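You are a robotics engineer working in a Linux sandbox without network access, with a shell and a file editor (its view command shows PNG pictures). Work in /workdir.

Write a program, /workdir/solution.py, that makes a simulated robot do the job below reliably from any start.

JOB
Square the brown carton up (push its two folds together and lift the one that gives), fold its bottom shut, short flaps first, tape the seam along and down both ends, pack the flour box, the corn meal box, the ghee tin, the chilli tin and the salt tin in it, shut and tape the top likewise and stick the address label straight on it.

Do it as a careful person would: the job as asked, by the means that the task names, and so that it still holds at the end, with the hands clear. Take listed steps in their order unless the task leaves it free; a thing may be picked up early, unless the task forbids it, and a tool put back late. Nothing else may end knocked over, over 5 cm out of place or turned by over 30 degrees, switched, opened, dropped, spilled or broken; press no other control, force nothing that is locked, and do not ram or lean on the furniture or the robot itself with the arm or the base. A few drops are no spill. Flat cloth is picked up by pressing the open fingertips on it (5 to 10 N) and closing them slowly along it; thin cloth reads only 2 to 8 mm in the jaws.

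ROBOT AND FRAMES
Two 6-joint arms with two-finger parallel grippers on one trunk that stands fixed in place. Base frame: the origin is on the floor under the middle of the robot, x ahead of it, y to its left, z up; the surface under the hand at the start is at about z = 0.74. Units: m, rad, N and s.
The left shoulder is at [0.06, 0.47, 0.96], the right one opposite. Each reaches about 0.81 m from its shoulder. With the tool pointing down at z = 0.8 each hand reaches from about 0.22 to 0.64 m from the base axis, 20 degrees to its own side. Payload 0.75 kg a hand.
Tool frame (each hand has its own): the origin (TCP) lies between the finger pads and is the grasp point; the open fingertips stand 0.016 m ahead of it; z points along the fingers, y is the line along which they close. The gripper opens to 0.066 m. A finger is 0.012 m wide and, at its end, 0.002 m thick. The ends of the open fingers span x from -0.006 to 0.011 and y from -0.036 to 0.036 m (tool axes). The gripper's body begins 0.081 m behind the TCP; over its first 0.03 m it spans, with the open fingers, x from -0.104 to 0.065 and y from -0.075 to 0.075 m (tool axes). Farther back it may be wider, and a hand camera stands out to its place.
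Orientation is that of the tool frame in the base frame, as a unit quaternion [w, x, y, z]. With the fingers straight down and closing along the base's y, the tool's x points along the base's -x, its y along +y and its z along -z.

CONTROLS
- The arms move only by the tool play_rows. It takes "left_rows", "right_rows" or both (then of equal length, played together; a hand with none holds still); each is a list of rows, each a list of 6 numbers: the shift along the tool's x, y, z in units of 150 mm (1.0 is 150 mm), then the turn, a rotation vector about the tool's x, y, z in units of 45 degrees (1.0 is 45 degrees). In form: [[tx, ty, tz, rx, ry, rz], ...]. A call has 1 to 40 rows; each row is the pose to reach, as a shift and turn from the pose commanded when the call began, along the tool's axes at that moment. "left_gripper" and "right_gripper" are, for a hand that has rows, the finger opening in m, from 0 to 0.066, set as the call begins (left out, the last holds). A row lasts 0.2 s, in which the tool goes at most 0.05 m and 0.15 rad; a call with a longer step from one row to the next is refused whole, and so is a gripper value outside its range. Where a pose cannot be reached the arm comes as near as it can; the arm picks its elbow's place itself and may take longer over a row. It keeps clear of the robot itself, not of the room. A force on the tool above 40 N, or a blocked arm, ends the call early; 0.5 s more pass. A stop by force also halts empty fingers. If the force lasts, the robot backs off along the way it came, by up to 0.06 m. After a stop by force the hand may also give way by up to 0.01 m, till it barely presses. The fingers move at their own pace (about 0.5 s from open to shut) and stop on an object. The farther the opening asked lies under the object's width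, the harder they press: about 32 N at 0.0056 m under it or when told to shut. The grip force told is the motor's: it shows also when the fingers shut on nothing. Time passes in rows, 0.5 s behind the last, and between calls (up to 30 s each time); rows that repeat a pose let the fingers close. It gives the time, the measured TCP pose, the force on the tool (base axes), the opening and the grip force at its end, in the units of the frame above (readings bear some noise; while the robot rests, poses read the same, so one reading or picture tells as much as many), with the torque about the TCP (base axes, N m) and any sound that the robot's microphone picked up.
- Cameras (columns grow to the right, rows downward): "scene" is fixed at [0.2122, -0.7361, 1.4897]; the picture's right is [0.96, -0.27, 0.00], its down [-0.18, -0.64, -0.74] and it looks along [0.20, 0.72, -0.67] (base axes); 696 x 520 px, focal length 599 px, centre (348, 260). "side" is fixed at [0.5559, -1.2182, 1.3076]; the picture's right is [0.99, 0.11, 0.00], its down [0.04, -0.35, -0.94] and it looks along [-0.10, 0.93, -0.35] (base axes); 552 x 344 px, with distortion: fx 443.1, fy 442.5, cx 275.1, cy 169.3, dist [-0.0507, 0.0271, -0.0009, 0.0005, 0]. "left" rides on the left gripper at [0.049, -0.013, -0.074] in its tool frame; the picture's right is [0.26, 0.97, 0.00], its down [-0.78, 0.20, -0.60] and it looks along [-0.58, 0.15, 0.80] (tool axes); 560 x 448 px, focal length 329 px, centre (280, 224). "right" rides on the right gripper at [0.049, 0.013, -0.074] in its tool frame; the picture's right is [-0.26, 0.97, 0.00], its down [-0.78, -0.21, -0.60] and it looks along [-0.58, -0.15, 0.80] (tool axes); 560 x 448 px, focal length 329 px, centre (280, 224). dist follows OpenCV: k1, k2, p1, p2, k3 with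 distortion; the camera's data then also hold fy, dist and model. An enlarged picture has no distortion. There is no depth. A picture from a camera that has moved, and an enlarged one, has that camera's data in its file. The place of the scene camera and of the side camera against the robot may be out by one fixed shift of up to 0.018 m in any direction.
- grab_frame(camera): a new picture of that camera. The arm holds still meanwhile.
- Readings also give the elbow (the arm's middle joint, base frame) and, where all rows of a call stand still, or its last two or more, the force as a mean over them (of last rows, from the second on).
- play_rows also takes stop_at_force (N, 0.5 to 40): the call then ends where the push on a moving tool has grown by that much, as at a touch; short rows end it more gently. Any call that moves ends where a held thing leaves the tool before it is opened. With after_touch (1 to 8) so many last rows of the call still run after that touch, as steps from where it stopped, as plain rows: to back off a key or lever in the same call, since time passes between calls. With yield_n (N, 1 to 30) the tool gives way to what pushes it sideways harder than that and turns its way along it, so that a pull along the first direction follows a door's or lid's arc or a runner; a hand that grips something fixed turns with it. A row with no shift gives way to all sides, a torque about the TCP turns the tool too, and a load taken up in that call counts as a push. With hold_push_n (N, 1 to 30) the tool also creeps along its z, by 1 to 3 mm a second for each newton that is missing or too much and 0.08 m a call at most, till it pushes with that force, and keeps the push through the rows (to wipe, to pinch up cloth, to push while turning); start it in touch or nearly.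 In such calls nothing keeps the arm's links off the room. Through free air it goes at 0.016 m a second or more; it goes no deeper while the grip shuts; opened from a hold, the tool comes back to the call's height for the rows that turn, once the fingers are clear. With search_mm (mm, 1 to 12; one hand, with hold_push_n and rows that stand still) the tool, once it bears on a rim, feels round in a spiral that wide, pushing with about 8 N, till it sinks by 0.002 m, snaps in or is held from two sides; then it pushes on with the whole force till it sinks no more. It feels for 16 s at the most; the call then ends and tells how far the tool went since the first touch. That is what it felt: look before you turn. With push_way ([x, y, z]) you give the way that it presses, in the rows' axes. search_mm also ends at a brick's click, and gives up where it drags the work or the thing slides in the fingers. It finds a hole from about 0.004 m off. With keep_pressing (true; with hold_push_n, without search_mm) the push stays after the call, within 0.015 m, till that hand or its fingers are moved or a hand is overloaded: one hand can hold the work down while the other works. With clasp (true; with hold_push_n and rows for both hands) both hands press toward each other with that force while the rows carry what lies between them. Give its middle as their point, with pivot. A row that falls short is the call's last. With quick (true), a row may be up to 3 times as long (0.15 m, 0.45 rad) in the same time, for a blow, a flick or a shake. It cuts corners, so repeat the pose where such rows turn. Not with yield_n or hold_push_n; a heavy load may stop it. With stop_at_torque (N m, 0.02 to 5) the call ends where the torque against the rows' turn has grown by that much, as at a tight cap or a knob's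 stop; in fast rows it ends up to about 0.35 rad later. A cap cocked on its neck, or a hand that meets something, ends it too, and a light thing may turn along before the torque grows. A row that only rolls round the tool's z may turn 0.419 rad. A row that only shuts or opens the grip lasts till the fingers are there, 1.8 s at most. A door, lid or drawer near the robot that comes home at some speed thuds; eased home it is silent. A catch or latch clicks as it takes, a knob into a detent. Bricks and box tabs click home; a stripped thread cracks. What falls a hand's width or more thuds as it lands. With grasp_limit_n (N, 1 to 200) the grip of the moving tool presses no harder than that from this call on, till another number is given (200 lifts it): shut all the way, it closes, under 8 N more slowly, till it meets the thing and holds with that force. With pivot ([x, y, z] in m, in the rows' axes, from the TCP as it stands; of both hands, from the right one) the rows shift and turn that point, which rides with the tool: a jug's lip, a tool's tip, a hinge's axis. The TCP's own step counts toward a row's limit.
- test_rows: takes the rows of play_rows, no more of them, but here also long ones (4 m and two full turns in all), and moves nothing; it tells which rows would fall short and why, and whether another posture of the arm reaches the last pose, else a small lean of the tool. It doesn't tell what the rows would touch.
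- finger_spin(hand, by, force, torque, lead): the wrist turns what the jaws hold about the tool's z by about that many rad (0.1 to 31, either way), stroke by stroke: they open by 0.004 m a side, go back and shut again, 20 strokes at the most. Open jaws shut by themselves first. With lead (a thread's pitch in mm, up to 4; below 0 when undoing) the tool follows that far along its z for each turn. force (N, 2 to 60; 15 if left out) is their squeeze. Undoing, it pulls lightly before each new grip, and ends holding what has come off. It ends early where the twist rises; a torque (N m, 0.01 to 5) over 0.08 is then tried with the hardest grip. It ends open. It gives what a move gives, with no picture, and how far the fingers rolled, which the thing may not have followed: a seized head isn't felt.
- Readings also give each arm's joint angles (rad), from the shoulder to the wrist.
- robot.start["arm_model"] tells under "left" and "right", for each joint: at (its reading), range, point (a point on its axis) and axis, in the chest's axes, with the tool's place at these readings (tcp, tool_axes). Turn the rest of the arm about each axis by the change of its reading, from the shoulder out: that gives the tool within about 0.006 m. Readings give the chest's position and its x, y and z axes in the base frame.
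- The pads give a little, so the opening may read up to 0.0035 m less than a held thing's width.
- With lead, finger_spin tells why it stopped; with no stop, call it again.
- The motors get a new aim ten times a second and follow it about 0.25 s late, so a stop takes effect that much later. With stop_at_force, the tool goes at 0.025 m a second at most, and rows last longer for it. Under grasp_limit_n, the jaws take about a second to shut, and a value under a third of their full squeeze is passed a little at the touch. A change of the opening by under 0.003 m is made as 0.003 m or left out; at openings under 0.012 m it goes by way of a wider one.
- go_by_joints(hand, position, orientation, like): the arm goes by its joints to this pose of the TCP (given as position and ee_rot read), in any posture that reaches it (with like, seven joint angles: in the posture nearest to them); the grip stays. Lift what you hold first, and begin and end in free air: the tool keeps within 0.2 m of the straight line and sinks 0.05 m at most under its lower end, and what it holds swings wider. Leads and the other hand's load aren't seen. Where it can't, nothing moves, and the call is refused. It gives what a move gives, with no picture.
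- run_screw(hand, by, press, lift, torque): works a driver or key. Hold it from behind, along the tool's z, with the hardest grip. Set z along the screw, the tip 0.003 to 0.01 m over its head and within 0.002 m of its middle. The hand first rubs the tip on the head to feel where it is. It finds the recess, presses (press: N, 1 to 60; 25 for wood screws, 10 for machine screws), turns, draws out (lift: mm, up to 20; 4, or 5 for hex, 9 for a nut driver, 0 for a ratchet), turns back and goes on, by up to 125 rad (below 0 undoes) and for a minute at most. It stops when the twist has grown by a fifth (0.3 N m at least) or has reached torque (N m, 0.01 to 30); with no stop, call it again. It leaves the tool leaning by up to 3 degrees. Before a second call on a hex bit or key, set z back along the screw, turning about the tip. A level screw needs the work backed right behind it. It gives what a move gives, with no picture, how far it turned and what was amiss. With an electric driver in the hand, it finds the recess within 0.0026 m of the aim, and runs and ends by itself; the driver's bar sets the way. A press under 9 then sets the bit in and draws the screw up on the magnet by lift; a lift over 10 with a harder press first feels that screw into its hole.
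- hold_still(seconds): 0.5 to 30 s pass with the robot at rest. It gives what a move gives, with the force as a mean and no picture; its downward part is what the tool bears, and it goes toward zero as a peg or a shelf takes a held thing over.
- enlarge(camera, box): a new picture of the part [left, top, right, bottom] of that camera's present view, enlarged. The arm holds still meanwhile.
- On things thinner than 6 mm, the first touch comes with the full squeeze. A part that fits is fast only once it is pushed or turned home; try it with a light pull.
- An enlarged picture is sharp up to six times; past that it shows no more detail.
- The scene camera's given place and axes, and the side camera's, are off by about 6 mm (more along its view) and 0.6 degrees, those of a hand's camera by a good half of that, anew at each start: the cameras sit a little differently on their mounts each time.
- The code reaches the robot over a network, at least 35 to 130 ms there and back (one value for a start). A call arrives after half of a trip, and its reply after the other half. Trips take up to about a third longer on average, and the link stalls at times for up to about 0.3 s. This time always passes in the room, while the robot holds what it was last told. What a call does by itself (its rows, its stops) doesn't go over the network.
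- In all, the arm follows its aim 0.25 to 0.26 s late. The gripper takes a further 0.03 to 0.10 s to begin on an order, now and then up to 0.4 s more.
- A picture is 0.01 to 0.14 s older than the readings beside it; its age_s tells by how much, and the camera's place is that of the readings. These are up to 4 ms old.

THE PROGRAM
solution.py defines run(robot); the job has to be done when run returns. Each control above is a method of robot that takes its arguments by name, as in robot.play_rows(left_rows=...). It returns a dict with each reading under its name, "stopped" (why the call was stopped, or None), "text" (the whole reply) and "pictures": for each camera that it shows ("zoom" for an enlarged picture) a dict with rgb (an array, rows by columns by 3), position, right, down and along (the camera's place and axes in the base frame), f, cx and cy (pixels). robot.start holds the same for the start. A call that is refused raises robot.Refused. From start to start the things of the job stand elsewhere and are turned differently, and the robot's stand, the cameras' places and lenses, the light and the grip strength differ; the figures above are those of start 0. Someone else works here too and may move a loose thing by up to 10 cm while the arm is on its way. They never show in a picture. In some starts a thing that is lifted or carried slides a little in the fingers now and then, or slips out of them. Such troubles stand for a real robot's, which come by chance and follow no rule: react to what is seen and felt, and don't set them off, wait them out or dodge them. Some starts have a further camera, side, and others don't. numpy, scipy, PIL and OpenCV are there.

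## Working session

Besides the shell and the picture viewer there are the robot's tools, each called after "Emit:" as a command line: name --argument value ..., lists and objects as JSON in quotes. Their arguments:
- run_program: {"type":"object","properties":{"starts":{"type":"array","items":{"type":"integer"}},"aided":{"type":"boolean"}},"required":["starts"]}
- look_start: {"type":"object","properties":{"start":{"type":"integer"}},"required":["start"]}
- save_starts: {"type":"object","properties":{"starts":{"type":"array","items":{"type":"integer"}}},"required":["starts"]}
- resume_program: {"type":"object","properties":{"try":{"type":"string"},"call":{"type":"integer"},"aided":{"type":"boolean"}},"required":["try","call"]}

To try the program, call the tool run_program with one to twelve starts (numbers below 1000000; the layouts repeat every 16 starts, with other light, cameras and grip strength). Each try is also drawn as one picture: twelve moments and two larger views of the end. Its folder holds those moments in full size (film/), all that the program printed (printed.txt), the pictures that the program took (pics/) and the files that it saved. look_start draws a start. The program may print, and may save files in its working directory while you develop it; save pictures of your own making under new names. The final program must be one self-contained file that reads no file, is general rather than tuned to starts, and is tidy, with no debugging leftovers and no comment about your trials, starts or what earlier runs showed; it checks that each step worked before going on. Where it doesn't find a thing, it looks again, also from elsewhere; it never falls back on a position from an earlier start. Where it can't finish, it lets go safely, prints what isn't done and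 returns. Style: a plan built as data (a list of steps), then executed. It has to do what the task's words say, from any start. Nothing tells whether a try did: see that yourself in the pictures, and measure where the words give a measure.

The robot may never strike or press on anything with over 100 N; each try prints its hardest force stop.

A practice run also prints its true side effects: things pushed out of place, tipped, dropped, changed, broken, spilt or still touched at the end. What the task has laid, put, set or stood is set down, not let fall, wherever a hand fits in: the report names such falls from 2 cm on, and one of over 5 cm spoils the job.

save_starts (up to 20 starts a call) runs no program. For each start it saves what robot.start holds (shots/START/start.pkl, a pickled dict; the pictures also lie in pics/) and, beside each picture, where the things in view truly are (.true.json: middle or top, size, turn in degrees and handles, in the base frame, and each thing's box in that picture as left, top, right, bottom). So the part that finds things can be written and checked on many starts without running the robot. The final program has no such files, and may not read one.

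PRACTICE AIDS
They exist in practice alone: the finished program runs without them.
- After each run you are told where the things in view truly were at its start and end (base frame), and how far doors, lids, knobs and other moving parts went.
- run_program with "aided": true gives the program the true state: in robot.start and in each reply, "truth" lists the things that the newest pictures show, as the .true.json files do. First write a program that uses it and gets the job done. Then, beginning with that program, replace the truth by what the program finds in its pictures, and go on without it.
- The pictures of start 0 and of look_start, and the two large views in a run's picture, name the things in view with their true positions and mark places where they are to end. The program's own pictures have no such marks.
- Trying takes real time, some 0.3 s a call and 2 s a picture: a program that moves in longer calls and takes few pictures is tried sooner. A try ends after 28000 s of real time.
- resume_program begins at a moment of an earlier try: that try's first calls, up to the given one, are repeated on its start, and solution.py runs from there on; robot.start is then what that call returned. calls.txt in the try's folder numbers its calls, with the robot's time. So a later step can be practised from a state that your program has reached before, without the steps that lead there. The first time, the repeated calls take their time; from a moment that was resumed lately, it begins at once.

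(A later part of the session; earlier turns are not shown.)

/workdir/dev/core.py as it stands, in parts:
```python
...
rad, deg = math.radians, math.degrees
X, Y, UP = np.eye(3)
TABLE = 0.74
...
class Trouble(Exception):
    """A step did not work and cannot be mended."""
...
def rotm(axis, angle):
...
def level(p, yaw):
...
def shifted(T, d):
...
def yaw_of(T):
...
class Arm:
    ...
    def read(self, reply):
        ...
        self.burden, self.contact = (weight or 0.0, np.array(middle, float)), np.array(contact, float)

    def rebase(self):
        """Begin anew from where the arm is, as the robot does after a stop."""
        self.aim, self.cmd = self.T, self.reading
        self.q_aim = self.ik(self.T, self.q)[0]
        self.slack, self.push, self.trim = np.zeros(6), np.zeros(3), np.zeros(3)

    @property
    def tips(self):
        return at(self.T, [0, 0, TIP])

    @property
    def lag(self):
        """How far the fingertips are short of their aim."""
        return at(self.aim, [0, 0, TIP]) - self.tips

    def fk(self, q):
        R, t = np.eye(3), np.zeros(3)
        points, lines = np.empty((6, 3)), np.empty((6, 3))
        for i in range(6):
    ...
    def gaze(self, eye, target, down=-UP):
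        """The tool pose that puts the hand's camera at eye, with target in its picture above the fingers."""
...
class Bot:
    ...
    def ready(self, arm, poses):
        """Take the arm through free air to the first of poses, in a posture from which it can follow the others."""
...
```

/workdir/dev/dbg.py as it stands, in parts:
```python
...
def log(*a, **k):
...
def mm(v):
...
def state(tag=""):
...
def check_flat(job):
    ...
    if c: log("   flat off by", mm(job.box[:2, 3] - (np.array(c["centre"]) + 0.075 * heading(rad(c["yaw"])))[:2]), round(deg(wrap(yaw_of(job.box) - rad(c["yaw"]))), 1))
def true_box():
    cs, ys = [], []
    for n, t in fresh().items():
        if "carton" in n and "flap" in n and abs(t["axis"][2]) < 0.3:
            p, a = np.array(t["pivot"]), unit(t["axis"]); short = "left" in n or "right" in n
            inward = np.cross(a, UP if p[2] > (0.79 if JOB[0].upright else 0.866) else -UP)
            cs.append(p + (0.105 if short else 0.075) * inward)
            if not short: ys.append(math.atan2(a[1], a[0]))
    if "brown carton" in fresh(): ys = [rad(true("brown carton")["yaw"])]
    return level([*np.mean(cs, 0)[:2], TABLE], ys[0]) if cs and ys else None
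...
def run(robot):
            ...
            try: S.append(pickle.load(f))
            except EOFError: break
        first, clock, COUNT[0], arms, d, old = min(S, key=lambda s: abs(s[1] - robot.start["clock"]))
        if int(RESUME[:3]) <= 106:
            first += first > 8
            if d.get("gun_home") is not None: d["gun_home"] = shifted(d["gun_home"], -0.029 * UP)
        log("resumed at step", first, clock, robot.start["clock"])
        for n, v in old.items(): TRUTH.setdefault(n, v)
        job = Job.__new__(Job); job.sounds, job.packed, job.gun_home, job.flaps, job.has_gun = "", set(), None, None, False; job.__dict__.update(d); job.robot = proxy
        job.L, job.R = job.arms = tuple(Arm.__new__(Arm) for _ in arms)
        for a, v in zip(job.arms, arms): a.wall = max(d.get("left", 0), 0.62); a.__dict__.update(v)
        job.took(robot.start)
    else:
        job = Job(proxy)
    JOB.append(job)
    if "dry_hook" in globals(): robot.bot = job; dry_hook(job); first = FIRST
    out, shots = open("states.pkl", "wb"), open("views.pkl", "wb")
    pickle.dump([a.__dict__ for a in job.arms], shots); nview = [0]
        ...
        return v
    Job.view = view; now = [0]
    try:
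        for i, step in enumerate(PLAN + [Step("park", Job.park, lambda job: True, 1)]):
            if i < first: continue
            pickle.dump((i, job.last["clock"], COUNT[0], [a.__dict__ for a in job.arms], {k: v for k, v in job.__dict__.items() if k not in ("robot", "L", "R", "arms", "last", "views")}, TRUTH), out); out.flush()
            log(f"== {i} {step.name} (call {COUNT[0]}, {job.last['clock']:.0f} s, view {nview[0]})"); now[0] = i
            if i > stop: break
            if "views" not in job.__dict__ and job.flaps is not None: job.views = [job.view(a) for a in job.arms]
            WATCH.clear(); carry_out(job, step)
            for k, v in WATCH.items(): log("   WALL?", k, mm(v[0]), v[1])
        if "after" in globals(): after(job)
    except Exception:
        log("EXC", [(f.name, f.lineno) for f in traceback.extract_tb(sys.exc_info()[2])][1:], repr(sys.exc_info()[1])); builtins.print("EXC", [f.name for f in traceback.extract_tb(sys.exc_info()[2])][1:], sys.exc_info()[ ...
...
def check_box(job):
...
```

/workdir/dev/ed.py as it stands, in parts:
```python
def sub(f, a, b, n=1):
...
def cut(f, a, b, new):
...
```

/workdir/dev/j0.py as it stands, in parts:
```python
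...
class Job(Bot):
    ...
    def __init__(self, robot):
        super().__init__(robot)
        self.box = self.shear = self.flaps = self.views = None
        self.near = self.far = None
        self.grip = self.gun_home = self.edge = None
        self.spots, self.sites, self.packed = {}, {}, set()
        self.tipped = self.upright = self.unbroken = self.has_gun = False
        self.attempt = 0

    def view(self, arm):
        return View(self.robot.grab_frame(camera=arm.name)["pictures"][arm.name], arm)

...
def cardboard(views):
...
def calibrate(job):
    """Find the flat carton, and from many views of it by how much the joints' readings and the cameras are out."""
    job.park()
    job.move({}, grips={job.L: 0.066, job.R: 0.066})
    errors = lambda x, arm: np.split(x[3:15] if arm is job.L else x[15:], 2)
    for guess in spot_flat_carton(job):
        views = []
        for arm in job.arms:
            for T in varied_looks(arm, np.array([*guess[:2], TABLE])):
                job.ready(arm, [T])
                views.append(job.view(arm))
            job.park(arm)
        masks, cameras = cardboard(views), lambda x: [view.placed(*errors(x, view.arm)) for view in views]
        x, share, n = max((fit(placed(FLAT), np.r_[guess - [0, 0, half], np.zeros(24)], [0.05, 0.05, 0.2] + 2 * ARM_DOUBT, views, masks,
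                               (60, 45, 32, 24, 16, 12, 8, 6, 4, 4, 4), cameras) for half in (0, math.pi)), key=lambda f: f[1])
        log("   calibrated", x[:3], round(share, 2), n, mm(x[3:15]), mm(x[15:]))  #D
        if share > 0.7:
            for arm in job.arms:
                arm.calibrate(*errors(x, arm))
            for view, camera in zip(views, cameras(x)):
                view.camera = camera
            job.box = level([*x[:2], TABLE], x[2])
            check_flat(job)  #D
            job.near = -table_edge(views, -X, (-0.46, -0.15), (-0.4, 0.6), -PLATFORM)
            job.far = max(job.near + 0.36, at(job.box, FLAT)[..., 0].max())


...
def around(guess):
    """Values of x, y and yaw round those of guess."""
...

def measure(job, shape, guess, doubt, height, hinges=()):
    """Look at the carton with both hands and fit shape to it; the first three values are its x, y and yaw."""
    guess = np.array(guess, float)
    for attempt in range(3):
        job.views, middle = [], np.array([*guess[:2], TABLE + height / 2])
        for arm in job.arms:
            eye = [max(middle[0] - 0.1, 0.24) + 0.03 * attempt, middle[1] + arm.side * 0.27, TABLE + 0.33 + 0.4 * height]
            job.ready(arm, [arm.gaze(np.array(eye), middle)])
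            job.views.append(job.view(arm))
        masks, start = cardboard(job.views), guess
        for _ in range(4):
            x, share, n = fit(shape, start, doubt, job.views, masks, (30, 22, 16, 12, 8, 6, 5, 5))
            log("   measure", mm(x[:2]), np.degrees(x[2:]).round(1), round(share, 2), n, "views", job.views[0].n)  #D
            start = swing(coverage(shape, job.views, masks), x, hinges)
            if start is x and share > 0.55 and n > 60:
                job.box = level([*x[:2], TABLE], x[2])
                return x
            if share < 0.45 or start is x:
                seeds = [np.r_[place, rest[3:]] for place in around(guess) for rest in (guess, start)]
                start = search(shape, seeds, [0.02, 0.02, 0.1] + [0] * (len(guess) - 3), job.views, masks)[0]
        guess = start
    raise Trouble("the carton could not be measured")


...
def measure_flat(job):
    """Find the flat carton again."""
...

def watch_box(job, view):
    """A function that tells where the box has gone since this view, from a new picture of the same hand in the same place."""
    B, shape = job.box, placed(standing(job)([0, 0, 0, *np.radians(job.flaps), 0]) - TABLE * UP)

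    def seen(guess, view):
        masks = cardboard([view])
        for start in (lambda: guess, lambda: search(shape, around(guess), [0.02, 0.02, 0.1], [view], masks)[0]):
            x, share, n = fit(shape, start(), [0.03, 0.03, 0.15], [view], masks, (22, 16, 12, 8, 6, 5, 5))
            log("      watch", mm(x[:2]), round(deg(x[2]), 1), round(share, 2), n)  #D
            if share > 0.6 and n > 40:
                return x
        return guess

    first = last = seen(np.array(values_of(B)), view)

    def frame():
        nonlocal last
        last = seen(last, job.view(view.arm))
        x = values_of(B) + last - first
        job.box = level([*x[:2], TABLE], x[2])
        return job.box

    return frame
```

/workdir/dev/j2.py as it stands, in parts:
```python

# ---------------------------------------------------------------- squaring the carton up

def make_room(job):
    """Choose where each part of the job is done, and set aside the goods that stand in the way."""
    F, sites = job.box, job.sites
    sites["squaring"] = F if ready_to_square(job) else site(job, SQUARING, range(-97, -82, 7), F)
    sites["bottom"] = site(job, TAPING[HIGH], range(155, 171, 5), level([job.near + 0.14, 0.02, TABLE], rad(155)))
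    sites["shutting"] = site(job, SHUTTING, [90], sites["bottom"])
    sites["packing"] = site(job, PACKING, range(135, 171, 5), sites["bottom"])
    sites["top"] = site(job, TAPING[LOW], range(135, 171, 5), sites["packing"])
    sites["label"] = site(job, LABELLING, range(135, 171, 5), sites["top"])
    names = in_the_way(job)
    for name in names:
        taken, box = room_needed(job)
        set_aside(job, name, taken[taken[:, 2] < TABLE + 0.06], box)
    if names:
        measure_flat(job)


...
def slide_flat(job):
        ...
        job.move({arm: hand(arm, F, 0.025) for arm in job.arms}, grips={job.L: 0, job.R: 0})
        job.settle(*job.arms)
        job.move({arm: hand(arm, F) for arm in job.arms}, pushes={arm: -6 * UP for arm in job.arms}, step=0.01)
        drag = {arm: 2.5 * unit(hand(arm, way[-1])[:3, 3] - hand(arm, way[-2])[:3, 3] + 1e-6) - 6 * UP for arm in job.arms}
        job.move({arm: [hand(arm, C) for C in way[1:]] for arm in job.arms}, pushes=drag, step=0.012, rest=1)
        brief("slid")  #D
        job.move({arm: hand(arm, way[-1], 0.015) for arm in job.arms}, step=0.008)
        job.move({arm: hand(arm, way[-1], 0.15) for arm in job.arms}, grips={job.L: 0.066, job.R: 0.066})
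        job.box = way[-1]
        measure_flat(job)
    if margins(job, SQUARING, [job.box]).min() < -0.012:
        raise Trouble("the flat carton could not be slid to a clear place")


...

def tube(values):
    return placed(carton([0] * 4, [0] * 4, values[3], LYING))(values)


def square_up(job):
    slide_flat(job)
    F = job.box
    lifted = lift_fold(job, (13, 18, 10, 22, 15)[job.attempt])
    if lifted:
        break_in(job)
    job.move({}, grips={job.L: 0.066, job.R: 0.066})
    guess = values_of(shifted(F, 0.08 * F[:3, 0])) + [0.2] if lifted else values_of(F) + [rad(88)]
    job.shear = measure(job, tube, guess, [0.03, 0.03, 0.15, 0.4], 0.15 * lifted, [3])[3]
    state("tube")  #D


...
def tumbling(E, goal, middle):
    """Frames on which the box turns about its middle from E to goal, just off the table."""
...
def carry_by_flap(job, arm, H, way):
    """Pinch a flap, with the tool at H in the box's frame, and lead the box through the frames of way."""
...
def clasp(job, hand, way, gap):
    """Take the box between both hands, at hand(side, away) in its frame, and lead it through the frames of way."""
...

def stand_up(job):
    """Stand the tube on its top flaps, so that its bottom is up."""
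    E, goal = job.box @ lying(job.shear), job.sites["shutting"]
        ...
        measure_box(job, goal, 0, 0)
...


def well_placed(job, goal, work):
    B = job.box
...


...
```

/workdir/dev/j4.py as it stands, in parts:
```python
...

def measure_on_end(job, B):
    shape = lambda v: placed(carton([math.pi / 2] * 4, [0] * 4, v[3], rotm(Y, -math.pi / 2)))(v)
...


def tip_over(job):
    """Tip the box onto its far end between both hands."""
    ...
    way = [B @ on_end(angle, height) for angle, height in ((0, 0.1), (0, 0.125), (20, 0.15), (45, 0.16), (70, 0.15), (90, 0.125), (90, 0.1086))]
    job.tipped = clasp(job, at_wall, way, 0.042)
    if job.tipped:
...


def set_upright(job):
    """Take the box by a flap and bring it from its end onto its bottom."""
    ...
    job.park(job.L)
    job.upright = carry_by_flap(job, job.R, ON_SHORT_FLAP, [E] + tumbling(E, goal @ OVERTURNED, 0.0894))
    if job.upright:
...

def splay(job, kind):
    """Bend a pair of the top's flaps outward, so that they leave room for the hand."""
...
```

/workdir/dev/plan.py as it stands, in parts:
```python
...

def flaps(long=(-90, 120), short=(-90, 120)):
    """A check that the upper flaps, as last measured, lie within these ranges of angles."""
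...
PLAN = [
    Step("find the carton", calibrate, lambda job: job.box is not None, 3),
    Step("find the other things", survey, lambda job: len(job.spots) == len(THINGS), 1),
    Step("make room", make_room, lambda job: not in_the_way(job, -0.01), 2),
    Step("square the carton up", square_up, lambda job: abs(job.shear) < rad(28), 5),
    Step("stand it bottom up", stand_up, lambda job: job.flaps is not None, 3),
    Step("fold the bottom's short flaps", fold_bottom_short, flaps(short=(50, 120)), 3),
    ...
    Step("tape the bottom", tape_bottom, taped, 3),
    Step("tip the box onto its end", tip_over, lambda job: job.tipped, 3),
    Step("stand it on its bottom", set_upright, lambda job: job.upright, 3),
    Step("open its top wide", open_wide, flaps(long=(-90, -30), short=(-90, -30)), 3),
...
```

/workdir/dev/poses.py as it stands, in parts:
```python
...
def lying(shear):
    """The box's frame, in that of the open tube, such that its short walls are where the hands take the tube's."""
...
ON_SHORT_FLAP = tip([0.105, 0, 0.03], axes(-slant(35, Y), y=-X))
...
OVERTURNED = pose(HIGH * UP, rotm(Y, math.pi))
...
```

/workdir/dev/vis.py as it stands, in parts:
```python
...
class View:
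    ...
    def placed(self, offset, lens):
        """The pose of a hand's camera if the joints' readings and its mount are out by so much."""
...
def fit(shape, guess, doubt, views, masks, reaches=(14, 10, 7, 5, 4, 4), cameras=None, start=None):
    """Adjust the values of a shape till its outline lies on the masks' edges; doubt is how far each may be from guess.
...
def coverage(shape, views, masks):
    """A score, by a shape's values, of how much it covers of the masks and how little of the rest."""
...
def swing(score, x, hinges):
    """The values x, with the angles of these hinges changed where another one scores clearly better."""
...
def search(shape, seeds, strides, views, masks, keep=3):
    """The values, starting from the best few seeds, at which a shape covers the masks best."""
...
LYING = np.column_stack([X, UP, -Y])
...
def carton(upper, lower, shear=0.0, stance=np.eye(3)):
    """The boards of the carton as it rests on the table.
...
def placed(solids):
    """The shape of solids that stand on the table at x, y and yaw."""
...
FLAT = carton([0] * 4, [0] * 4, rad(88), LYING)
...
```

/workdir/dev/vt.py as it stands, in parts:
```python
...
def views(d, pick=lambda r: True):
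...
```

```bash
cd /workdir/dev; ./lg 113 150; grep -h -A1 " clasp L" /workdir/runs/10[69]_*/log.txt | grep -v "^--" | sed 's/  */ /g' | cut -c1-62 | head -30
```

```text
/workdir/runs/113_start28
resumed at step 4 345.8 345.9
== 4 stand it bottom up (call 157, 346 s, view 0)
    clasp L[-2,-2,1] g=42.0 R[-1,0,-2] g=42.2 C[394,2,742] y-108 t0 L=90
    over L[-1,-1,1] g=42.0 R[-2,2,1] g=41.8 C[280,22,880] y-91 t90 L=91
    down L[-4,-1,-4] g=42.0 R[-3,3,-4] g=41.8 C[282,21,866] y-91 t90 L=91
   measure [362,20] [88.1  1.9 -0.4  2.5 -0.  -0.9] 0.94 241 views 0
   box off by [5,-1] -0.9
     C[281,22,866] y-91 t90 L=91
== 5 fold the bottom's short flaps (call 174, 395 s, view 2)
 clasp L lag=[-1,0,0] g=42.2 R lag=[-2,3,0] g=42.2 Bb=0 C[431,
 over L lag=[-1,-1,0] g=42.0 R lag=[1,3,3] g=42.0 Bb=0 C[316,2
 clasp L lag=[3,0,3] g=41.6 R lag=[0,1,-2] g=42.2 Bb=90 Bt=1 C
 over L lag=[2,1,0] g=41.8 R lag=[-3,4,3] g=42.2 Bb=90 Bt=1 C[
 clasp L lag=[2,4,-2] g=65.9 R lag=[0,2,2] g=65.9 Bb=90 Bt=47 
 over L lag=[0,1,-2] g=65.9 R lag=[-1,-1,2] g=65.9 Bb=90 Bt=47
 clasp L lag=[2,0,-2] g=42.2 R lag=[0,3,0] g=41.8 Bb=0 C[382,-
 over L lag=[0,1,0] g=42.2 R lag=[0,4,1] g=41.8 Bb=0 C[325,17,
 clasp L lag=[0,-1,4] g=41.8 R lag=[-1,0,-1] g=41.8 Bb=90 Bt=1
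 over L lag=[2,-1,2] g=42.2 R lag=[-5,4,0] g=42.2 Bb=90 Bt=1 C
 clasp L lag=[-1,-2,0] g=42.1 R lag=[-3,4,1] g=41.9 Bb=0 C[444
 over L lag=[-1,-4,2] g=41.9 R lag=[-2,3,3] g=41.9 Bb=0 C[352,
 clasp L lag=[0,0,1] g=41.8 R lag=[-1,-1,1] g=41.8 Bb=90 Bt=-0
 over L lag=[-7,-5,-7] g=42.1 R lag=[-4,-1,-7] g=42.2 Bb=90 Bt
 clasp L lag=[1,-1,0] g=42.4 R lag=[-2,1,-1] g=42.1 Bb=0 C[440
 over L lag=[1,0,1] g=42.4 R lag=[-3,2,0] g=42.1 Bb=0 C[317,18
 clasp L lag=[1,0,2] g=41.9 R lag=[-1,2,-2] g=42.4 Bb=90 Bt=2 
 over L lag=[0,0,2] g=41.6 R lag=[-1,2,1] g=41.9 Bb=90 Bt=1 C[
 clasp L lag=[0,3,0] g=66.0 R lag=[1,1,2] g=66.0 Bb=90 Bt=46 C
 over L lag=[-2,1,0] g=66.0 R lag=[-1,-1,3] g=66.0 Bb=90 Bt=46
 clasp L lag=[0,-1,1] g=42.2 R lag=[2,2,0] g=41.8 Bb=0 C[410,2
 over L lag=[0,0,1] g=42.2 R lag=[5,3,1] g=42.2 Bb=0 C[347,52,
 clasp L lag=[-3,-1,-1] g=42.2 R lag=[-1,1,1] g=41.9 Bb=0 C[42
 over L lag=[1,1,0] g=42.2 R lag=[-1,3,5] g=41.9 Bb=0 C[326,13
 clasp L lag=[-2,-2,-1] g=42.0 R lag=[0,2,0] g=42.0 Bb=0 C[425
 over L lag=[-1,-2,1] g=41.8 R lag=[-1,3,1] g=42.0 Bb=0 C[317,
 clasp L lag=[-1,-1,2] g=42.0 R lag=[0,1,-2] g=42.0 Bb=90 Bt=1
 over L lag=[0,0,0] g=42.0 R lag=[-3,4,2] g=42.0 Bb=90 Bt=1 C[
 clasp L lag=[1,0,-1] g=43.3 R lag=[-3,3,0] g=42.0 Bb=0 C[460,
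 over L lag=[0,0,0] g=43.3 R lag=[-2,3,1] g=41.8 Bb=0 C[316,18
```

```bash
cd /workdir/runs; for f in 09[5-9]_*/log.txt 10[0-9]_*/log.txt; do awk -v f=$f '/^== /{s=$2} /STOPPED/ && !/force on the tool|blocked/{print f, s, substr($0,15,90)} /heard.*thud/{print f, s, "thud"}' $f; done | cut -c1-140; ls | tail -30 | tr '\n' ' '
```

```text
100_start8/log.txt 10 stopped in row 8 (left hand): the held thing left the tool; the commanded pose is now the 
101_start12/log.txt 7 stopped in row 3 (right hand): the held thing left the tool; the commanded pose is now the
101_start2/log.txt 7 stopped in row 3 (right hand): the held thing left the tool; the commanded pose is now the
101_start2/log.txt 7 stopped in row 3 (right hand): the held thing left the tool; the commanded pose is now the
101_start6/log.txt 7 stopped in row 3 (right hand): the held thing left the tool; the commanded pose is now the
101_start7/log.txt 7 stopped in row 3 (right hand): the held thing left the tool; the commanded pose is now the
106_start14/log.txt 7 stopped in row 11 (right hand): the held thing left the tool; the commanded pose is now th
106_start5/log.txt 7 stopped in row 10 (right hand): the held thing left the tool; the commanded pose is now th
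106_start5/log.txt 7 stopped in row 3 (right hand): the held thing left the tool; the commanded pose is now the
106_start5/log.txt 7 stopped in row 3 (right hand): the held thing left the tool; the commanded pose is now the
109_start17/log.txt 14 stopped in row 3 (right hand): the held thing left the tool; the commanded pose is now the
109_start18/log.txt 7 stopped in row 3 (right hand): the held thing left the tool; the commanded pose is now the
109_start18/log.txt 7 thud
109_start18/log.txt 7 stopped in row 6 (right hand): the held thing left the tool; the commanded pose is now the
109_start19/log.txt 7 stopped in row 3 (right hand): the held thing left the tool; the commanded pose is now the
109_start19/log.txt 7 stopped in row 3 (right hand): the held thing left the tool; the commanded pose is now the
109_start19/log.txt 7 stopped in row 3 (right hand): the held thing left the tool; the commanded pose is now the
109_start19/log.txt 7 stopped in row 3 (right hand): the held thing left the tool; the commanded pose is now the
109_start19/log.txt 7 stopped in row 3 (right hand): the held thing left the tool; the commanded pose is now the
109_start19/log.txt 14 stopped in row 3 (right hand): the held thing left the tool; the commanded pose is now the
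109_start19/log.txt 14 stopped in row 4 (right hand): the held thing left the tool; the commanded pose is now the
109_start19/log.txt 14 stopped in row 3 (right hand): the held thing left the tool; the commanded pose is now the
109_start19/log.txt 14 stopped in row 3 (right hand): the held thing left the tool; the commanded pose is now the
109_start19/log.txt 14 stopped in row 3 (right hand): the held thing left the tool; the commanded pose is now the
109_start26/log.txt 14 stopped in row 10 (right hand): the held thing left the tool; the commanded pose is now th
106_start0 106_start1 106_start10 106_start11 106_start13 106_start14 106_start15 106_start4 106_start5 106_start9 107_start10 108_start0 109_start17 109_start18 109_start19 109_start21 109_start22 109_start23 109_start24 109_start25 109_start26 109_start27 109_start28 109_start30 110_start17 110_start18 110_start19 111_start19 112_start28 113_start28 
```

```bash
cd /workdir/dev; cat > /tmp/e.py <<'E'
exec(open('ed.py').read())
cut('j0.py', 'def measure(job, shape, guess', 'def watch_box', '''Stance = collections.namedtuple("Stance", "name shape guess doubt height hinges")


def match(stance, views):
    """The values at which the carton, in this stance, fits the views; and how well, or 0 if it doesn't."""
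    _, shape, guess, doubt, _, hinges = stance
    masks, start = cardboard(views), guess
    for _ in range(4):
        x, share, n = fit(shape, start, doubt, views, masks, (30, 22, 16, 12, 8, 6, 5, 5))
        log("   measure", stance.name, mm(x[:2]), np.degrees(x[2:]).round(1), round(share, 2), n, "views", views[0].n)  #D
        start = swing(coverage(shape, views, masks), x, hinges)
        if start is x and share > 0.55 and n > 60:
            return x, share
        if share < 0.45 or start is x:
            seeds = [np.r_[place, rest[3:]] for place in around(guess) for rest in (guess, start)]
            start = search(shape, seeds, [0.02, 0.02, 0.1] + [0] * (len(guess) - 3), views, masks)[0]
    return start, 0


def measure(job, *stances):
    """Look at the carton with both hands and note in which of these stances, the likeliest first, it is and where."""
    stances = list(stances)
    for attempt in range(3):
        height = max(stance.height for stance in stances)
        job.views, middle, found = [], np.array([*stances[0].guess[:2], TABLE + height / 2]), []
        for arm in job.arms:
            eye = [max(middle[0] - 0.1, 0.24) + 0.03 * attempt, middle[1] + arm.side * 0.27, TABLE + 0.33 + 0.4 * height]
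            job.ready(arm, [arm.gaze(np.array(eye), middle)])
            job.views.append(job.view(arm))
        for i, stance in enumerate(stances):
            x, share = match(stance, job.views)
            stances[i] = stance._replace(guess=x)
            found.append(share)
            if share > 0.8:
                break
        if max(found) > 0:
            job.stance, _, x, *_ = stances[np.argmax(found)]
            job.box, job.flaps, job.shear = level([*x[:2], TABLE], x[2]), np.degrees(x[3:7]), x[-1]
            check_carton(job)  #D
            return
    raise Trouble("the carton could not be measured")


def values_of(F, *more):
    return np.array([*F[:2, 3], yaw_of(F), *more])


def lying_flat(F):
    return Stance("flat", placed(FLAT), values_of(F), [0.03, 0.03, 0.15], 0, [])


def lying_open(F, shear):
    shape = lambda v: placed(carton([0] * 4, [0] * 4, v[3], LYING))(v)
    return Stance("tube", shape, values_of(F, shear), [0.03, 0.03, 0.15, 0.4], 0.15 * math.cos(shear), [3])


def standing(B, long, short, upright):
    """The standing box: after its place come the angles of its left, right, near and far upper flaps, and its shear."""
    shape = lambda v: placed(carton([v[3], v[5], v[4], v[6]], [upright * math.pi / 2] * 4, v[7]))(v)
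    doubt = [0.03, 0.03, 0.15, 0.2, 0.2] + [0.05 if short > 80 else 0.2] * 2 + [0.02 if upright else 0.1]
    guess = values_of(B, *np.radians([long, long, short, short, 0]))
    return Stance("upright" if upright else "bottom up", shape, guess, doubt, 0.16 if upright else 0.25, range(3, 7))


def on_its_end(B):
    shape = lambda v: placed(carton([math.pi / 2] * 4, [0] * 4, v[3], rotm(Y, -math.pi / 2)))(v)
    return Stance("on end", shape, values_of(B, 0), [0.03, 0.03, 0.15, 0.04], 0.2, [])


def measure_box(job, B, long, short):
    """Find the standing box near B, and the angles of its upper flaps, which should be near these."""
    measure(job, standing(B, long, short, job.upright))


''')
sub('j0.py', 'placed(standing(job)([0, 0, 0, *np.radians(job.flaps), 0]) - TABLE * UP)', 'placed(standing(job.box, 0, 0, job.upright).shape([0, 0, 0, *np.radians(job.flaps), 0]) - TABLE * UP)')
sub('j0.py', 'seen(np.array(values_of(B)), view)', 'seen(values_of(B), view)')
sub('j0.py', 'self.box = self.shear = self.flaps', 'self.stance = self.box = self.shear = self.flaps')
sub('j0.py', 'self.tipped = self.upright = self.unbroken', 'self.unbroken')
sub('j0.py', '''    def view(self, arm):''', '''    @property
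    def upright(self):
        return self.stance == "upright"

    def view(self, arm):''')
sub('j0.py', 'job.box = level([*x[:2], TABLE], x[2])\n            check_flat', 'job.stance, job.box = "flat", level([*x[:2], TABLE], x[2])\n            check_flat')
sub('j2.py', '''    if names:
        measure_flat(job)''', '''    if names:
        measure(job, lying_flat(job.box))''')
sub('j2.py', '''        job.box = way[-1]
        measure_flat(job)''', '''        measure(job, lying_flat(way[-1]))''')
cut('j2.py', 'def tube(values):', 'def square_up', '')
cut('j2.py', '    guess = values_of(shifted(F, 0.08', '\n\n# ------', '''    measure(job, lying_open(shifted(F, 0.08 * F[:3, 0]), 0.2) if lifted else lying_open(F, rad(88)))
''')
cut('j2.py', 'def stand_up(job):', 'def well_placed', '''def likeliest_first(worked, after, before):
    return (after, before) if worked else (before, after)


def stand_up(job):
    """Turn the tube square to the robot and stand it on its top flaps, so that its bottom is up."""
    if not squared(job):
        square_up(job)
    goal = job.sites["shutting"]
    E, turned = job.box @ lying(job.shear), level(job.box[:3, 3], -math.pi / 2) @ lying(job.shear)
    held = clasp(job, at_tube, [E, shifted(E, 0.018 * UP)] + tumbling(turned, goal, 0.1275), 0.042)
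    measure(job, *likeliest_first(held, standing(goal, 0, 0, False), lying_open(job.box, job.shear)))


''')
sub('j2.py', '''def square_up(job):''', '''def squared(job):
    return job.stance == "tube" and abs(job.shear) < rad(28)


def square_up(job):''')
cut('j4.py', 'def measure_on_end', 'def tip_over', '')
cut('j4.py', '    job.tipped = clasp', 'def set_upright', '''    held = clasp(job, at_wall, way, 0.042)
    measure(job, *likeliest_first(held, on_its_end(shifted(B, -0.0275 * B[:3, 0])), standing(B, 90, 90, False)))


''')
cut('j4.py', '    job.upright = carry_by_flap', 'def splay', '''    held = carry_by_flap(job, job.R, ON_SHORT_FLAP, [E] + tumbling(E, goal @ OVERTURNED, 0.0894))
    measure(job, *likeliest_first(held, standing(goal, 0, 0, True), on_its_end(B)))


''')
sub('plan.py', 'lambda job: job.box is not None', 'stance("flat")')
sub('plan.py', 'lambda job: abs(job.shear) < rad(28)', 'squared')
sub('plan.py', 'lambda job: job.flaps is not None', 'stance("bottom up")')
sub('plan.py', 'lambda job: job.tipped', 'stance("on end")')
sub('plan.py', 'lambda job: job.upright', 'stance("upright")')
sub('plan.py', 'def flaps(long', '''def stance(name):
    """A check that the carton, as last measured, is in this stance."""
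    return lambda job: job.stance == name


def flaps(long''')
sub('dbg.py', 'def true_box():', '''def check_carton(job):
    if job.stance == "flat": check_flat(job)
    elif job.stance in ("upright", "bottom up"): check_box(job)
    else: state(job.stance)
def true_box():''')
sub('dbg.py', '''job.__dict__.update(d); job.robot = proxy''', '''job.__dict__.update(d); job.robot = proxy
        if "stance" not in d: job.stance = "upright" if d["upright"] else "on end" if d["tipped"] else "bottom up" if d["flaps"] is not None else "tube"''')
sub('dbg.py', 'if "views" not in job.__dict__ and job.flaps is not None', 'if "views" not in job.__dict__ and i > 4')
E
python3 /tmp/e.py; grep -n "measure_flat\|measure_on_end\|job.tipped\|\btube\b(" *.py | grep -v "^v[0-9]\|^p1"; cat dryhook.py
```

```text
def dry_hook(job):
    """stand-ins for everything that needs the real world"""
    G = globals()
    EDGE=[.27,.261,.175,.22,.28,.27,.22,.165,.18,.27,.18,.335,.228,.255,.318,.273]
    GUN={0:(.53,-.24,0),1:(.478,-.258,2),2:(.384,-.151,10),3:(.424,-.199,0),4:(.47,-.2,10),5:(.51,-.235,10),6:(.40,-.21,20),7:(.40,-.27,5),8:(.506,-.183,-1),9:(.51,-.24,15),10:(.47,-.25,0),11:(.6,-.18,3),12:(.515,-.269,-1),13:(.48,-.25,15),14:(.534,-.151,10),15:(.463,-.239,16)}
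    i = job.robot.r.k
    c = true('brown carton') or dict(centre=[.376,.085],yaw=-91); y = rad(c['yaw'])
    job.box = level([*(np.array(c['centre'][:2])+0.075*heading(y)[:2]),TABLE],y); job.near=max(EDGE[i],0.17); job.far=max(job.near+0.36,at(job.box,FLAT)[...,0].max()); job.L.wall=0.72 if i in (8,11,14) else 0.625
    for n in GOODS:
        t = true(n) or dict(centre=[0.45,0.45],yaw=0); job.spots[n] = level([*t['centre'][:2],TABLE],rad(t['yaw']+90))
    g=GUN[i]; job.spots['tape gun']=level([*g[:2],TABLE],rad(g[2])); t=true('address label'); job.spots['label']=level([*t['centre'][:2],TABLE],rad(t['yaw']+90))
    job.park(); G['FIRST'] = 2
    G['find'] = lambda name, views, allowed: job.spots[name] if views else None
    G['track'] = lambda name, view, F: F
    G['swing'] = lambda score, x, hinges: x; G['coverage'] = lambda *a: 0; G['PLAN'] = [s._replace(worked=lambda job: True) if 'tape' in s.name or 'label' in s.name else s for s in PLAN]
    G['shows'] = G['holds'] = G['holds_gun'] = lambda *a: True
    for k in ('check_flat', 'check_spot', 'check_box', 'check_gun', 'check_roller', 'check_label', 'state', 'brief'): G[k] = lambda *a, **k: 0
    G['fit'] = lambda shape, guess, *a, **k: (np.array(guess, float), 1.0, 100)
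    G['line_up'] = lambda *a: True; Bot.listen = lambda s: 'rip'
    G['cardboard'] = lambda v: v
    class V:
        arm = None; n = 0; rgb = np.zeros((2, 2, 3), np.uint8); f = centre = reading = q = mount = 0
    Job.view = lambda s, arm: type("W", (V,), dict(arm=arm))(); G["standing"] = lambda job: lambda v: np.zeros((1, 8, 3))
```

```bash
cd /workdir/dev; sed -i 's/; G\["standing"\] = lambda job: lambda v: np.zeros((1, 8, 3))//; s/    job.park(); G\[.FIRST.\] = 2/    job.stance = "flat"; job.park(); G["FIRST"] = 2/' dryhook.py; ./b; time ./dr | cut -c1-200
```

```text
start 0: 536 calls, 1196 s 4 == 16 park (call 534, 1188 s, 
start 1: 501 calls, 1125 s 0 == 16 park (call 499, 1117 s, 
start 2: 518 calls, 1169 s 2 == 16 park (call 516, 1161 s, 
start 3: 504 calls, 1138 s 0 == 16 park (call 502, 1130 s, 
start 4: 520 calls, 1172 s 2 == 16 park (call 518, 1164 s, 
start 5: 522 calls, 1168 s 2 == 16 park (call 520, 1161 s, 
start 6: 534 calls, 1205 s 4 == 16 park (call 532, 1197 s, 
start 7: 520 calls, 1184 s 2 == 16 park (call 518, 1176 s, 
start 8: 506 calls, 1153 s 0 == 16 park (call 504, 1145 s,     WALL? elbow pack/transfer/pick 12 [442,633,772]    WALL? elbow pack/transfer 9 [442,633,782]
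start 9: 520 calls, 1175 s 2 == 16 park (call 518, 1168 s, 
start 10: 528 calls, 1184 s 4 == 16 park (call 526, 1177 s, 
start 11: 504 calls, 1147 s 0 == 16 park (call 502, 1139 s, 
start 12: 533 calls, 1202 s 4 == 16 park (call 531, 1194 s, 
start 13: 535 calls, 1217 s 4 == 16 park (call 533, 1209 s, 
start 14: 521 calls, 1187 s 2 == 16 park (call 519, 1179 s, 
start 15: 522 calls, 1173 s 2 == 16 park (call 520, 1165 s, 
real	2m7.478s
user	4m8.886s
sys	0m3.353s
```

Emit:
run_program --starts '[16,20,29,31,39,44,34,38,40,42,46,33]' --aided true

```text
start 16: the program ran to its end; ended at 1370 s after 674 calls; force stops 0; side effects: none; picture: runs/114_start16/film.png
truly, at the start (base frame, m): brown carton middle [0.462, 0.106, 0.742], turned -84.0 degrees; flour box middle [0.452, 0.278, 0.761], turned -101.0 degrees; brown carton inside top [0.418, 0.102, 0.818], turned -84.0 degrees; corn meal box middle [0.575, 0.474, 0.761], turned -98.0 degrees; ghee tin middle [0.455, 0.432, 0.761], turned 67.0 degrees; chilli tin middle [0.633, 0.324, 0.758], turned 168.0 degrees; salt tin middle [0.328, 0.259, 0.758], turned -134.0 degrees; address label middle [0.528, -0.42, 0.815], turned -88.0 degrees; brown carton back bottom flap middle [0.39, -0.052, 0.751], turned to 0.0 degrees (shut 90.0, open 0.0); brown carton back wall middle [0.478, -0.043, 0.751], turned to 178.0 degrees (shut 90.0, open 0.0); brown carton front bottom flap middle [0.374, 0.097, 0.742], turned to 0.0 degrees (shut 90.0, open 0.0); brown carton left bottom flap middle [0.375, 0.127, 0.748], turned to 0.0 degrees (shut 90.0, open 0.0); brown carton left wall middle [0.459, 0.136, 0.748], turned to 2.0 degrees (shut 90.0, open 0.0); brown carton back top flap middle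 [0.567, -0.033, 0.751], turned to 0.0 degrees (shut 90.0, open 0.0); red tape gun middle [0.459, -0.231, 0.769], turned 7.0 degrees; brown carton front top flap middle [0.551, 0.116, 0.742], turned to 0.0 degrees (shut 90.0, open 0.0)
truly, at the end (base frame, m): brown carton middle [0.33, -0.034, 0.792], turned 159.0 degrees; flour box middle [0.311, 0.062, 0.768], turned -20.0 degrees; corn meal box middle [0.307, 0.064, 0.81], turned -20.0 degrees; ghee tin middle [0.394, -0.025, 0.768], turned -1.0 degrees; chilli tin middle [0.425, 0.049, 0.765], turned -157.0 degrees; salt tin middle [0.376, 0.033, 0.764], turned -135.0 degrees; address label middle [0.349, 0.009, 0.845], turned -110.0 degrees; brown carton back top flap middle [0.368, 0.074, 0.843], turned to 90.3 degrees (shut 90.0, open 0.0); red tape gun middle [0.459, -0.231, 0.769], turned 7.0 degrees; brown carton back wall middle [0.382, 0.11, 0.792], turned to 91.0 degrees (shut 90.0, open 0.0); brown carton right top flap middle [0.292, 0.063, 0.839], turned to 90.0 degrees (shut 90.0, open 0.0); label feeder middle [0.554, -0.419, 0.777], turned -88.0 degrees; brown carton right wall middle [0.256, 0.076, 0.792], turned to 89.0 degrees (shut 90.0, open 0.0); brown carton front top flap middle [0.343, 0.001, 0.843], turned to 90.3 degrees (shut 90.0, open 0.0); brown carton left top flap middle [0.42, 0.013, 0.839], turned to 90.0 degrees (shut 90.0, open 0.0); brown carton back bottom flap middle [0.368, 0.074, 0.742], turned to 90.0 degrees (shut 90.0, open 0.0)
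truly, parts that move: brown carton back bottom flap turns from 90 (shut) to 0 (open) degrees: 0 at the start, -1.9 to 90.6 on the way, 90 at the end; brown carton back wall turns from 90 (shut) to 0 (open) degrees: 178 at the start, 45 to 178 on the way, 91 at the end; brown carton front bottom flap turns from 90 (shut) to 0 (open) degrees: 0 at the start, 0 to 90.5 on the way, 90 at the end; brown carton left bottom flap turns from 90 (shut) to 0 (open) degrees: 0 at the start, 0 to 149.5 on the way, 89.7 at the end; brown carton left wall turns from 90 (shut) to 0 (open) degrees: 2 at the start, 2 to 98.5 on the way, 89 at the end; brown carton back top flap turns from 90 (shut) to 0 (open) degrees: 0 at the start, -104 to 90.3 on the way, 90.3 at the end; brown carton front top flap turns from 90 (shut) to 0 (open) degrees: 0 at the start, -106.2 to 90.3 on the way, 90.3 at the end; brown carton left top flap turns from 90 (shut) to 0 (open) degrees: 0 at the start, -106.3 to 129.8 on the way, 90 at the end

start 20: the program ran to its end; ended at 1380 s after 658 calls; force stops 0; side effects: none; picture: runs/114_start20/film.png
truly, at the start (base frame, m): brown carton middle [0.47, 0.155, 0.742], turned -90.0 degrees; flour box middle [0.654, 0.399, 0.761], turned -104.0 degrees; brown carton inside top [0.425, 0.155, 0.818], turned -90.0 degrees; corn meal box middle [0.58, 0.515, 0.761], turned 138.0 degrees; ghee tin middle [0.398, 0.312, 0.761], turned 114.0 degrees; chilli tin middle [0.397, 0.517, 0.758], turned 169.0 degrees; salt tin middle [0.622, 0.294, 0.758], turned -123.0 degrees; address label middle [0.575, -0.36, 0.815], turned -90.0 degrees; brown carton back bottom flap middle [0.381, 0.005, 0.751], turned to 0.0 degrees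 (shut 90.0, open 0.0); brown carton right bottom flap middle [0.385, -0.025, 0.744], turned to -0.0 degrees (shut 90.0, open 0.0); brown carton back wall middle [0.47, 0.005, 0.751], turned to 178.0 degrees (shut 90.0, open 0.0); brown carton front bottom flap middle [0.381, 0.155, 0.742], turned to 0.0 degrees (shut 90.0, open 0.0); brown carton left bottom flap middle [0.385, 0.185, 0.748], turned to 0.0 degrees (shut 90.0, open 0.0); brown carton back top flap middle [0.559, 0.005, 0.751], turned to 0.0 degrees (shut 90.0, open 0.0); brown carton left wall middle [0.47, 0.185, 0.748], turned to 2.0 degrees (shut 90.0, open 0.0); brown carton right top flap middle [0.555, -0.025, 0.744], turned to -0.0 degrees (shut 90.0, open 0.0)
truly, at the end (base frame, m): brown carton middle [0.334, -0.041, 0.792], turned 160.0 degrees; flour box middle [0.312, 0.058, 0.81], turned -19.0 degrees; brown carton inside top [0.36, 0.031, 0.748], turned 160.0 degrees; corn meal box middle [0.312, 0.055, 0.768], turned 161.0 degrees; ghee tin middle [0.397, -0.025, 0.768], turned 67.0 degrees; chilli tin middle [0.428, 0.042, 0.765], turned -170.0 degrees; salt tin middle [0.374, 0.03, 0.764], turned -124.0 degrees; address label middle [0.346, 0.004, 0.845], turned -110.0 degrees; brown carton back top flap middle [0.368, 0.07, 0.843], turned to 90.3 degrees (shut 90.0, open 0.0); brown carton back wall middle [0.381, 0.106, 0.792], turned to 92.2 degrees (shut 90.0, open 0.0); brown carton right top flap middle [0.293, 0.057, 0.839], turned to 90.0 degrees (shut 90.0, open 0.0); red tape gun middle [0.487, -0.199, 0.769], turned 11.0 degrees; brown carton right wall middle [0.257, 0.069, 0.792], turned to 87.8 degrees (shut 90.0, open 0.0); brown carton front top flap middle [0.347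, -0.005, 0.843], turned to 90.3 degrees (shut 90.0, open 0.0); label feeder middle [0.601, -0.36, 0.777], turned -90.0 degrees; brown carton left top flap middle [0.422, 0.008, 0.839], turned to 90.0 degrees (shut 90.0, open 0.0)
truly, parts that move: brown carton back bottom flap turns from 90 (shut) to 0 (open) degrees: 0 at the start, -2 to 90.4 on the way, 90 at the end; brown carton right bottom flap turns from 90 (shut) to 0 (open) degrees: -0 at the start, -0 to 147.9 on the way, 89.7 at the end; brown carton back wall turns from 90 (shut) to 0 (open) degrees: 178 at the start, 45 to 178 on the way, 92.2 at the end; brown carton front bottom flap turns from 90 (shut) to 0 (open) degrees: 0 at the start, 0 to 90.3 on the way, 90 at the end; brown carton left bottom flap turns from 90 (shut) to 0 (open) degrees: 0 at the start, 0 to 146.2 on the way, 89.7 at the end; brown carton back top flap turns from 90 (shut) to 0 (open) degrees: 0 at the start, -107.6 to 90.3 on the way, 90.3 at the end; brown carton left wall turns from 90 (shut) to 0 (open) degrees: 2 at the start, 2 to 97.6 on the way, 87.8 at the end; brown carton right top flap turns from 90 (shut) to 0 (open) degrees: -0 at the start, -103.3 to 95.6 on the way, 90 at the end

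start 29: the program ran to its end; ended at 1406 s after 706 calls; force stops 0; side effects: none; picture: runs/114_start29/film.png
truly, at the start (base frame, m): brown carton middle [0.486, 0.102, 0.742], turned -93.0 degrees; flour box middle [0.455, 0.362, 0.761], turned -10.0 degrees; brown carton inside top [0.441, 0.105, 0.818], turned -93.0 degrees; corn meal box middle [0.603, 0.507, 0.761], turned -128.0 degrees; ghee tin middle [0.462, 0.255, 0.761], turned 110.0 degrees; chilli tin middle [0.333, 0.277, 0.758], turned 100.0 degrees; salt tin middle [0.327, 0.361, 0.758], turned 57.0 degrees; address label middle [0.602, -0.427, 0.815], turned -113.0 degrees; brown carton back bottom flap middle [0.388, -0.042, 0.751], turned to 0.0 degrees (shut 90.0, open 0.0); brown carton right bottom flap middle [0.39, -0.073, 0.744], turned to -0.0 degrees (shut 90.0, open 0.0); brown carton front bottom flap middle [0.397, 0.107, 0.742], turned to 0.0 degrees (shut 90.0, open 0.0); brown carton left bottom flap middle [0.403, 0.137, 0.748], turned to 0.0 degrees (shut 90.0, open 0.0); brown carton back wall middle [0.477, -0.048, 0.751], turned to 178.0 degrees (shut 90.0, open 0.0); brown carton right wall middle [0.475, -0.078, 0.744], turned to 2.0 degrees (shut 90.0, open 0.0); brown carton left wall middle [0.487, 0.132, 0.748], turned to 2.0 degrees (shut 90.0, open 0.0); brown carton back top flap middle [0.565, -0.053, 0.751], turned to 0.0 degrees (shut 90.0, open 0.0)
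truly, at the end (base frame, m): brown carton middle [0.345, -0.041, 0.792], turned 160.0 degrees; flour box middle [0.322, 0.053, 0.768], turned 160.0 degrees; brown carton inside top [0.371, 0.031, 0.748], turned 160.0 degrees; corn meal box middle [0.321, 0.057, 0.81], turned -19.0 degrees; ghee tin middle [0.406, -0.023, 0.768], turned 65.0 degrees; chilli tin middle [0.439, 0.039, 0.765], turned 123.0 degrees; salt tin middle [0.389, 0.03, 0.764], turned 61.0 degrees; address label middle [0.354, 0.001, 0.845], turned -112.0 degrees; red tape gun middle [0.462, -0.236, 0.769], turned 8.0 degrees; brown carton back top flap middle [0.38, 0.069, 0.843], turned to 90.3 degrees (shut 90.0, open 0.0); brown carton back wall middle [0.393, 0.104, 0.792], turned to 91.9 degrees (shut 90.0, open 0.0); brown carton right top flap middle [0.305, 0.056, 0.839], turned to 90.0 degrees (shut 90.0, open 0.0); brown carton right wall middle [0.269, 0.069, 0.792], turned to 88.1 degrees (shut 90.0, open 0.0); brown carton front top flap middle [0.358, -0.006, 0.843], turned to 90.3 degrees (shut 90.0, open 0.0); brown carton left top flap middle [0.433, 0.007, 0.839], turned to 90.0 degrees (shut 90.0, open 0.0); brown carton back bottom flap middle [0.38, 0.069, 0.742], turned to 90.0 degrees (shut 90.0, open 0.0)
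truly, parts that move: brown carton back bottom flap turns from 90 (shut) to 0 (open) degrees: 0 at the start, -2 to 90.5 on the way, 90 at the end; brown carton right bottom flap turns from 90 (shut) to 0 (open) degrees: -0 at the start, -0 to 149.3 on the way, 89.7 at the end; brown carton front bottom flap turns from 90 (shut) to 0 (open) degrees: 0 at the start, 0 to 90.4 on the way, 90 at the end; brown carton left bottom flap turns from 90 (shut) to 0 (open) degrees: 0 at the start, 0 to 149.4 on the way, 89.7 at the end; brown carton back wall turns from 90 (shut) to 0 (open) degrees: 178 at the start, 45 to 178 on the way, 91.9 at the end; brown carton right wall turns from 90 (shut) to 0 (open) degrees: 2 at the start, 2 to 135 on the way, 88.1 at the end; brown carton left wall turns from 90 (shut) to 0 (open) degrees: 2 at the start, 2 to 97.7 on the way, 88.1 at the end; brown carton back top flap turns from 90 (shut) to 0 (open) degrees: 0 at the start, -104.6 to 90.3 on the way, 90.3 at the end

start 31: the program ran to its end; ended at 1358 s after 669 calls; force stops 0; side effects: none; picture: runs/114_start31/film.png
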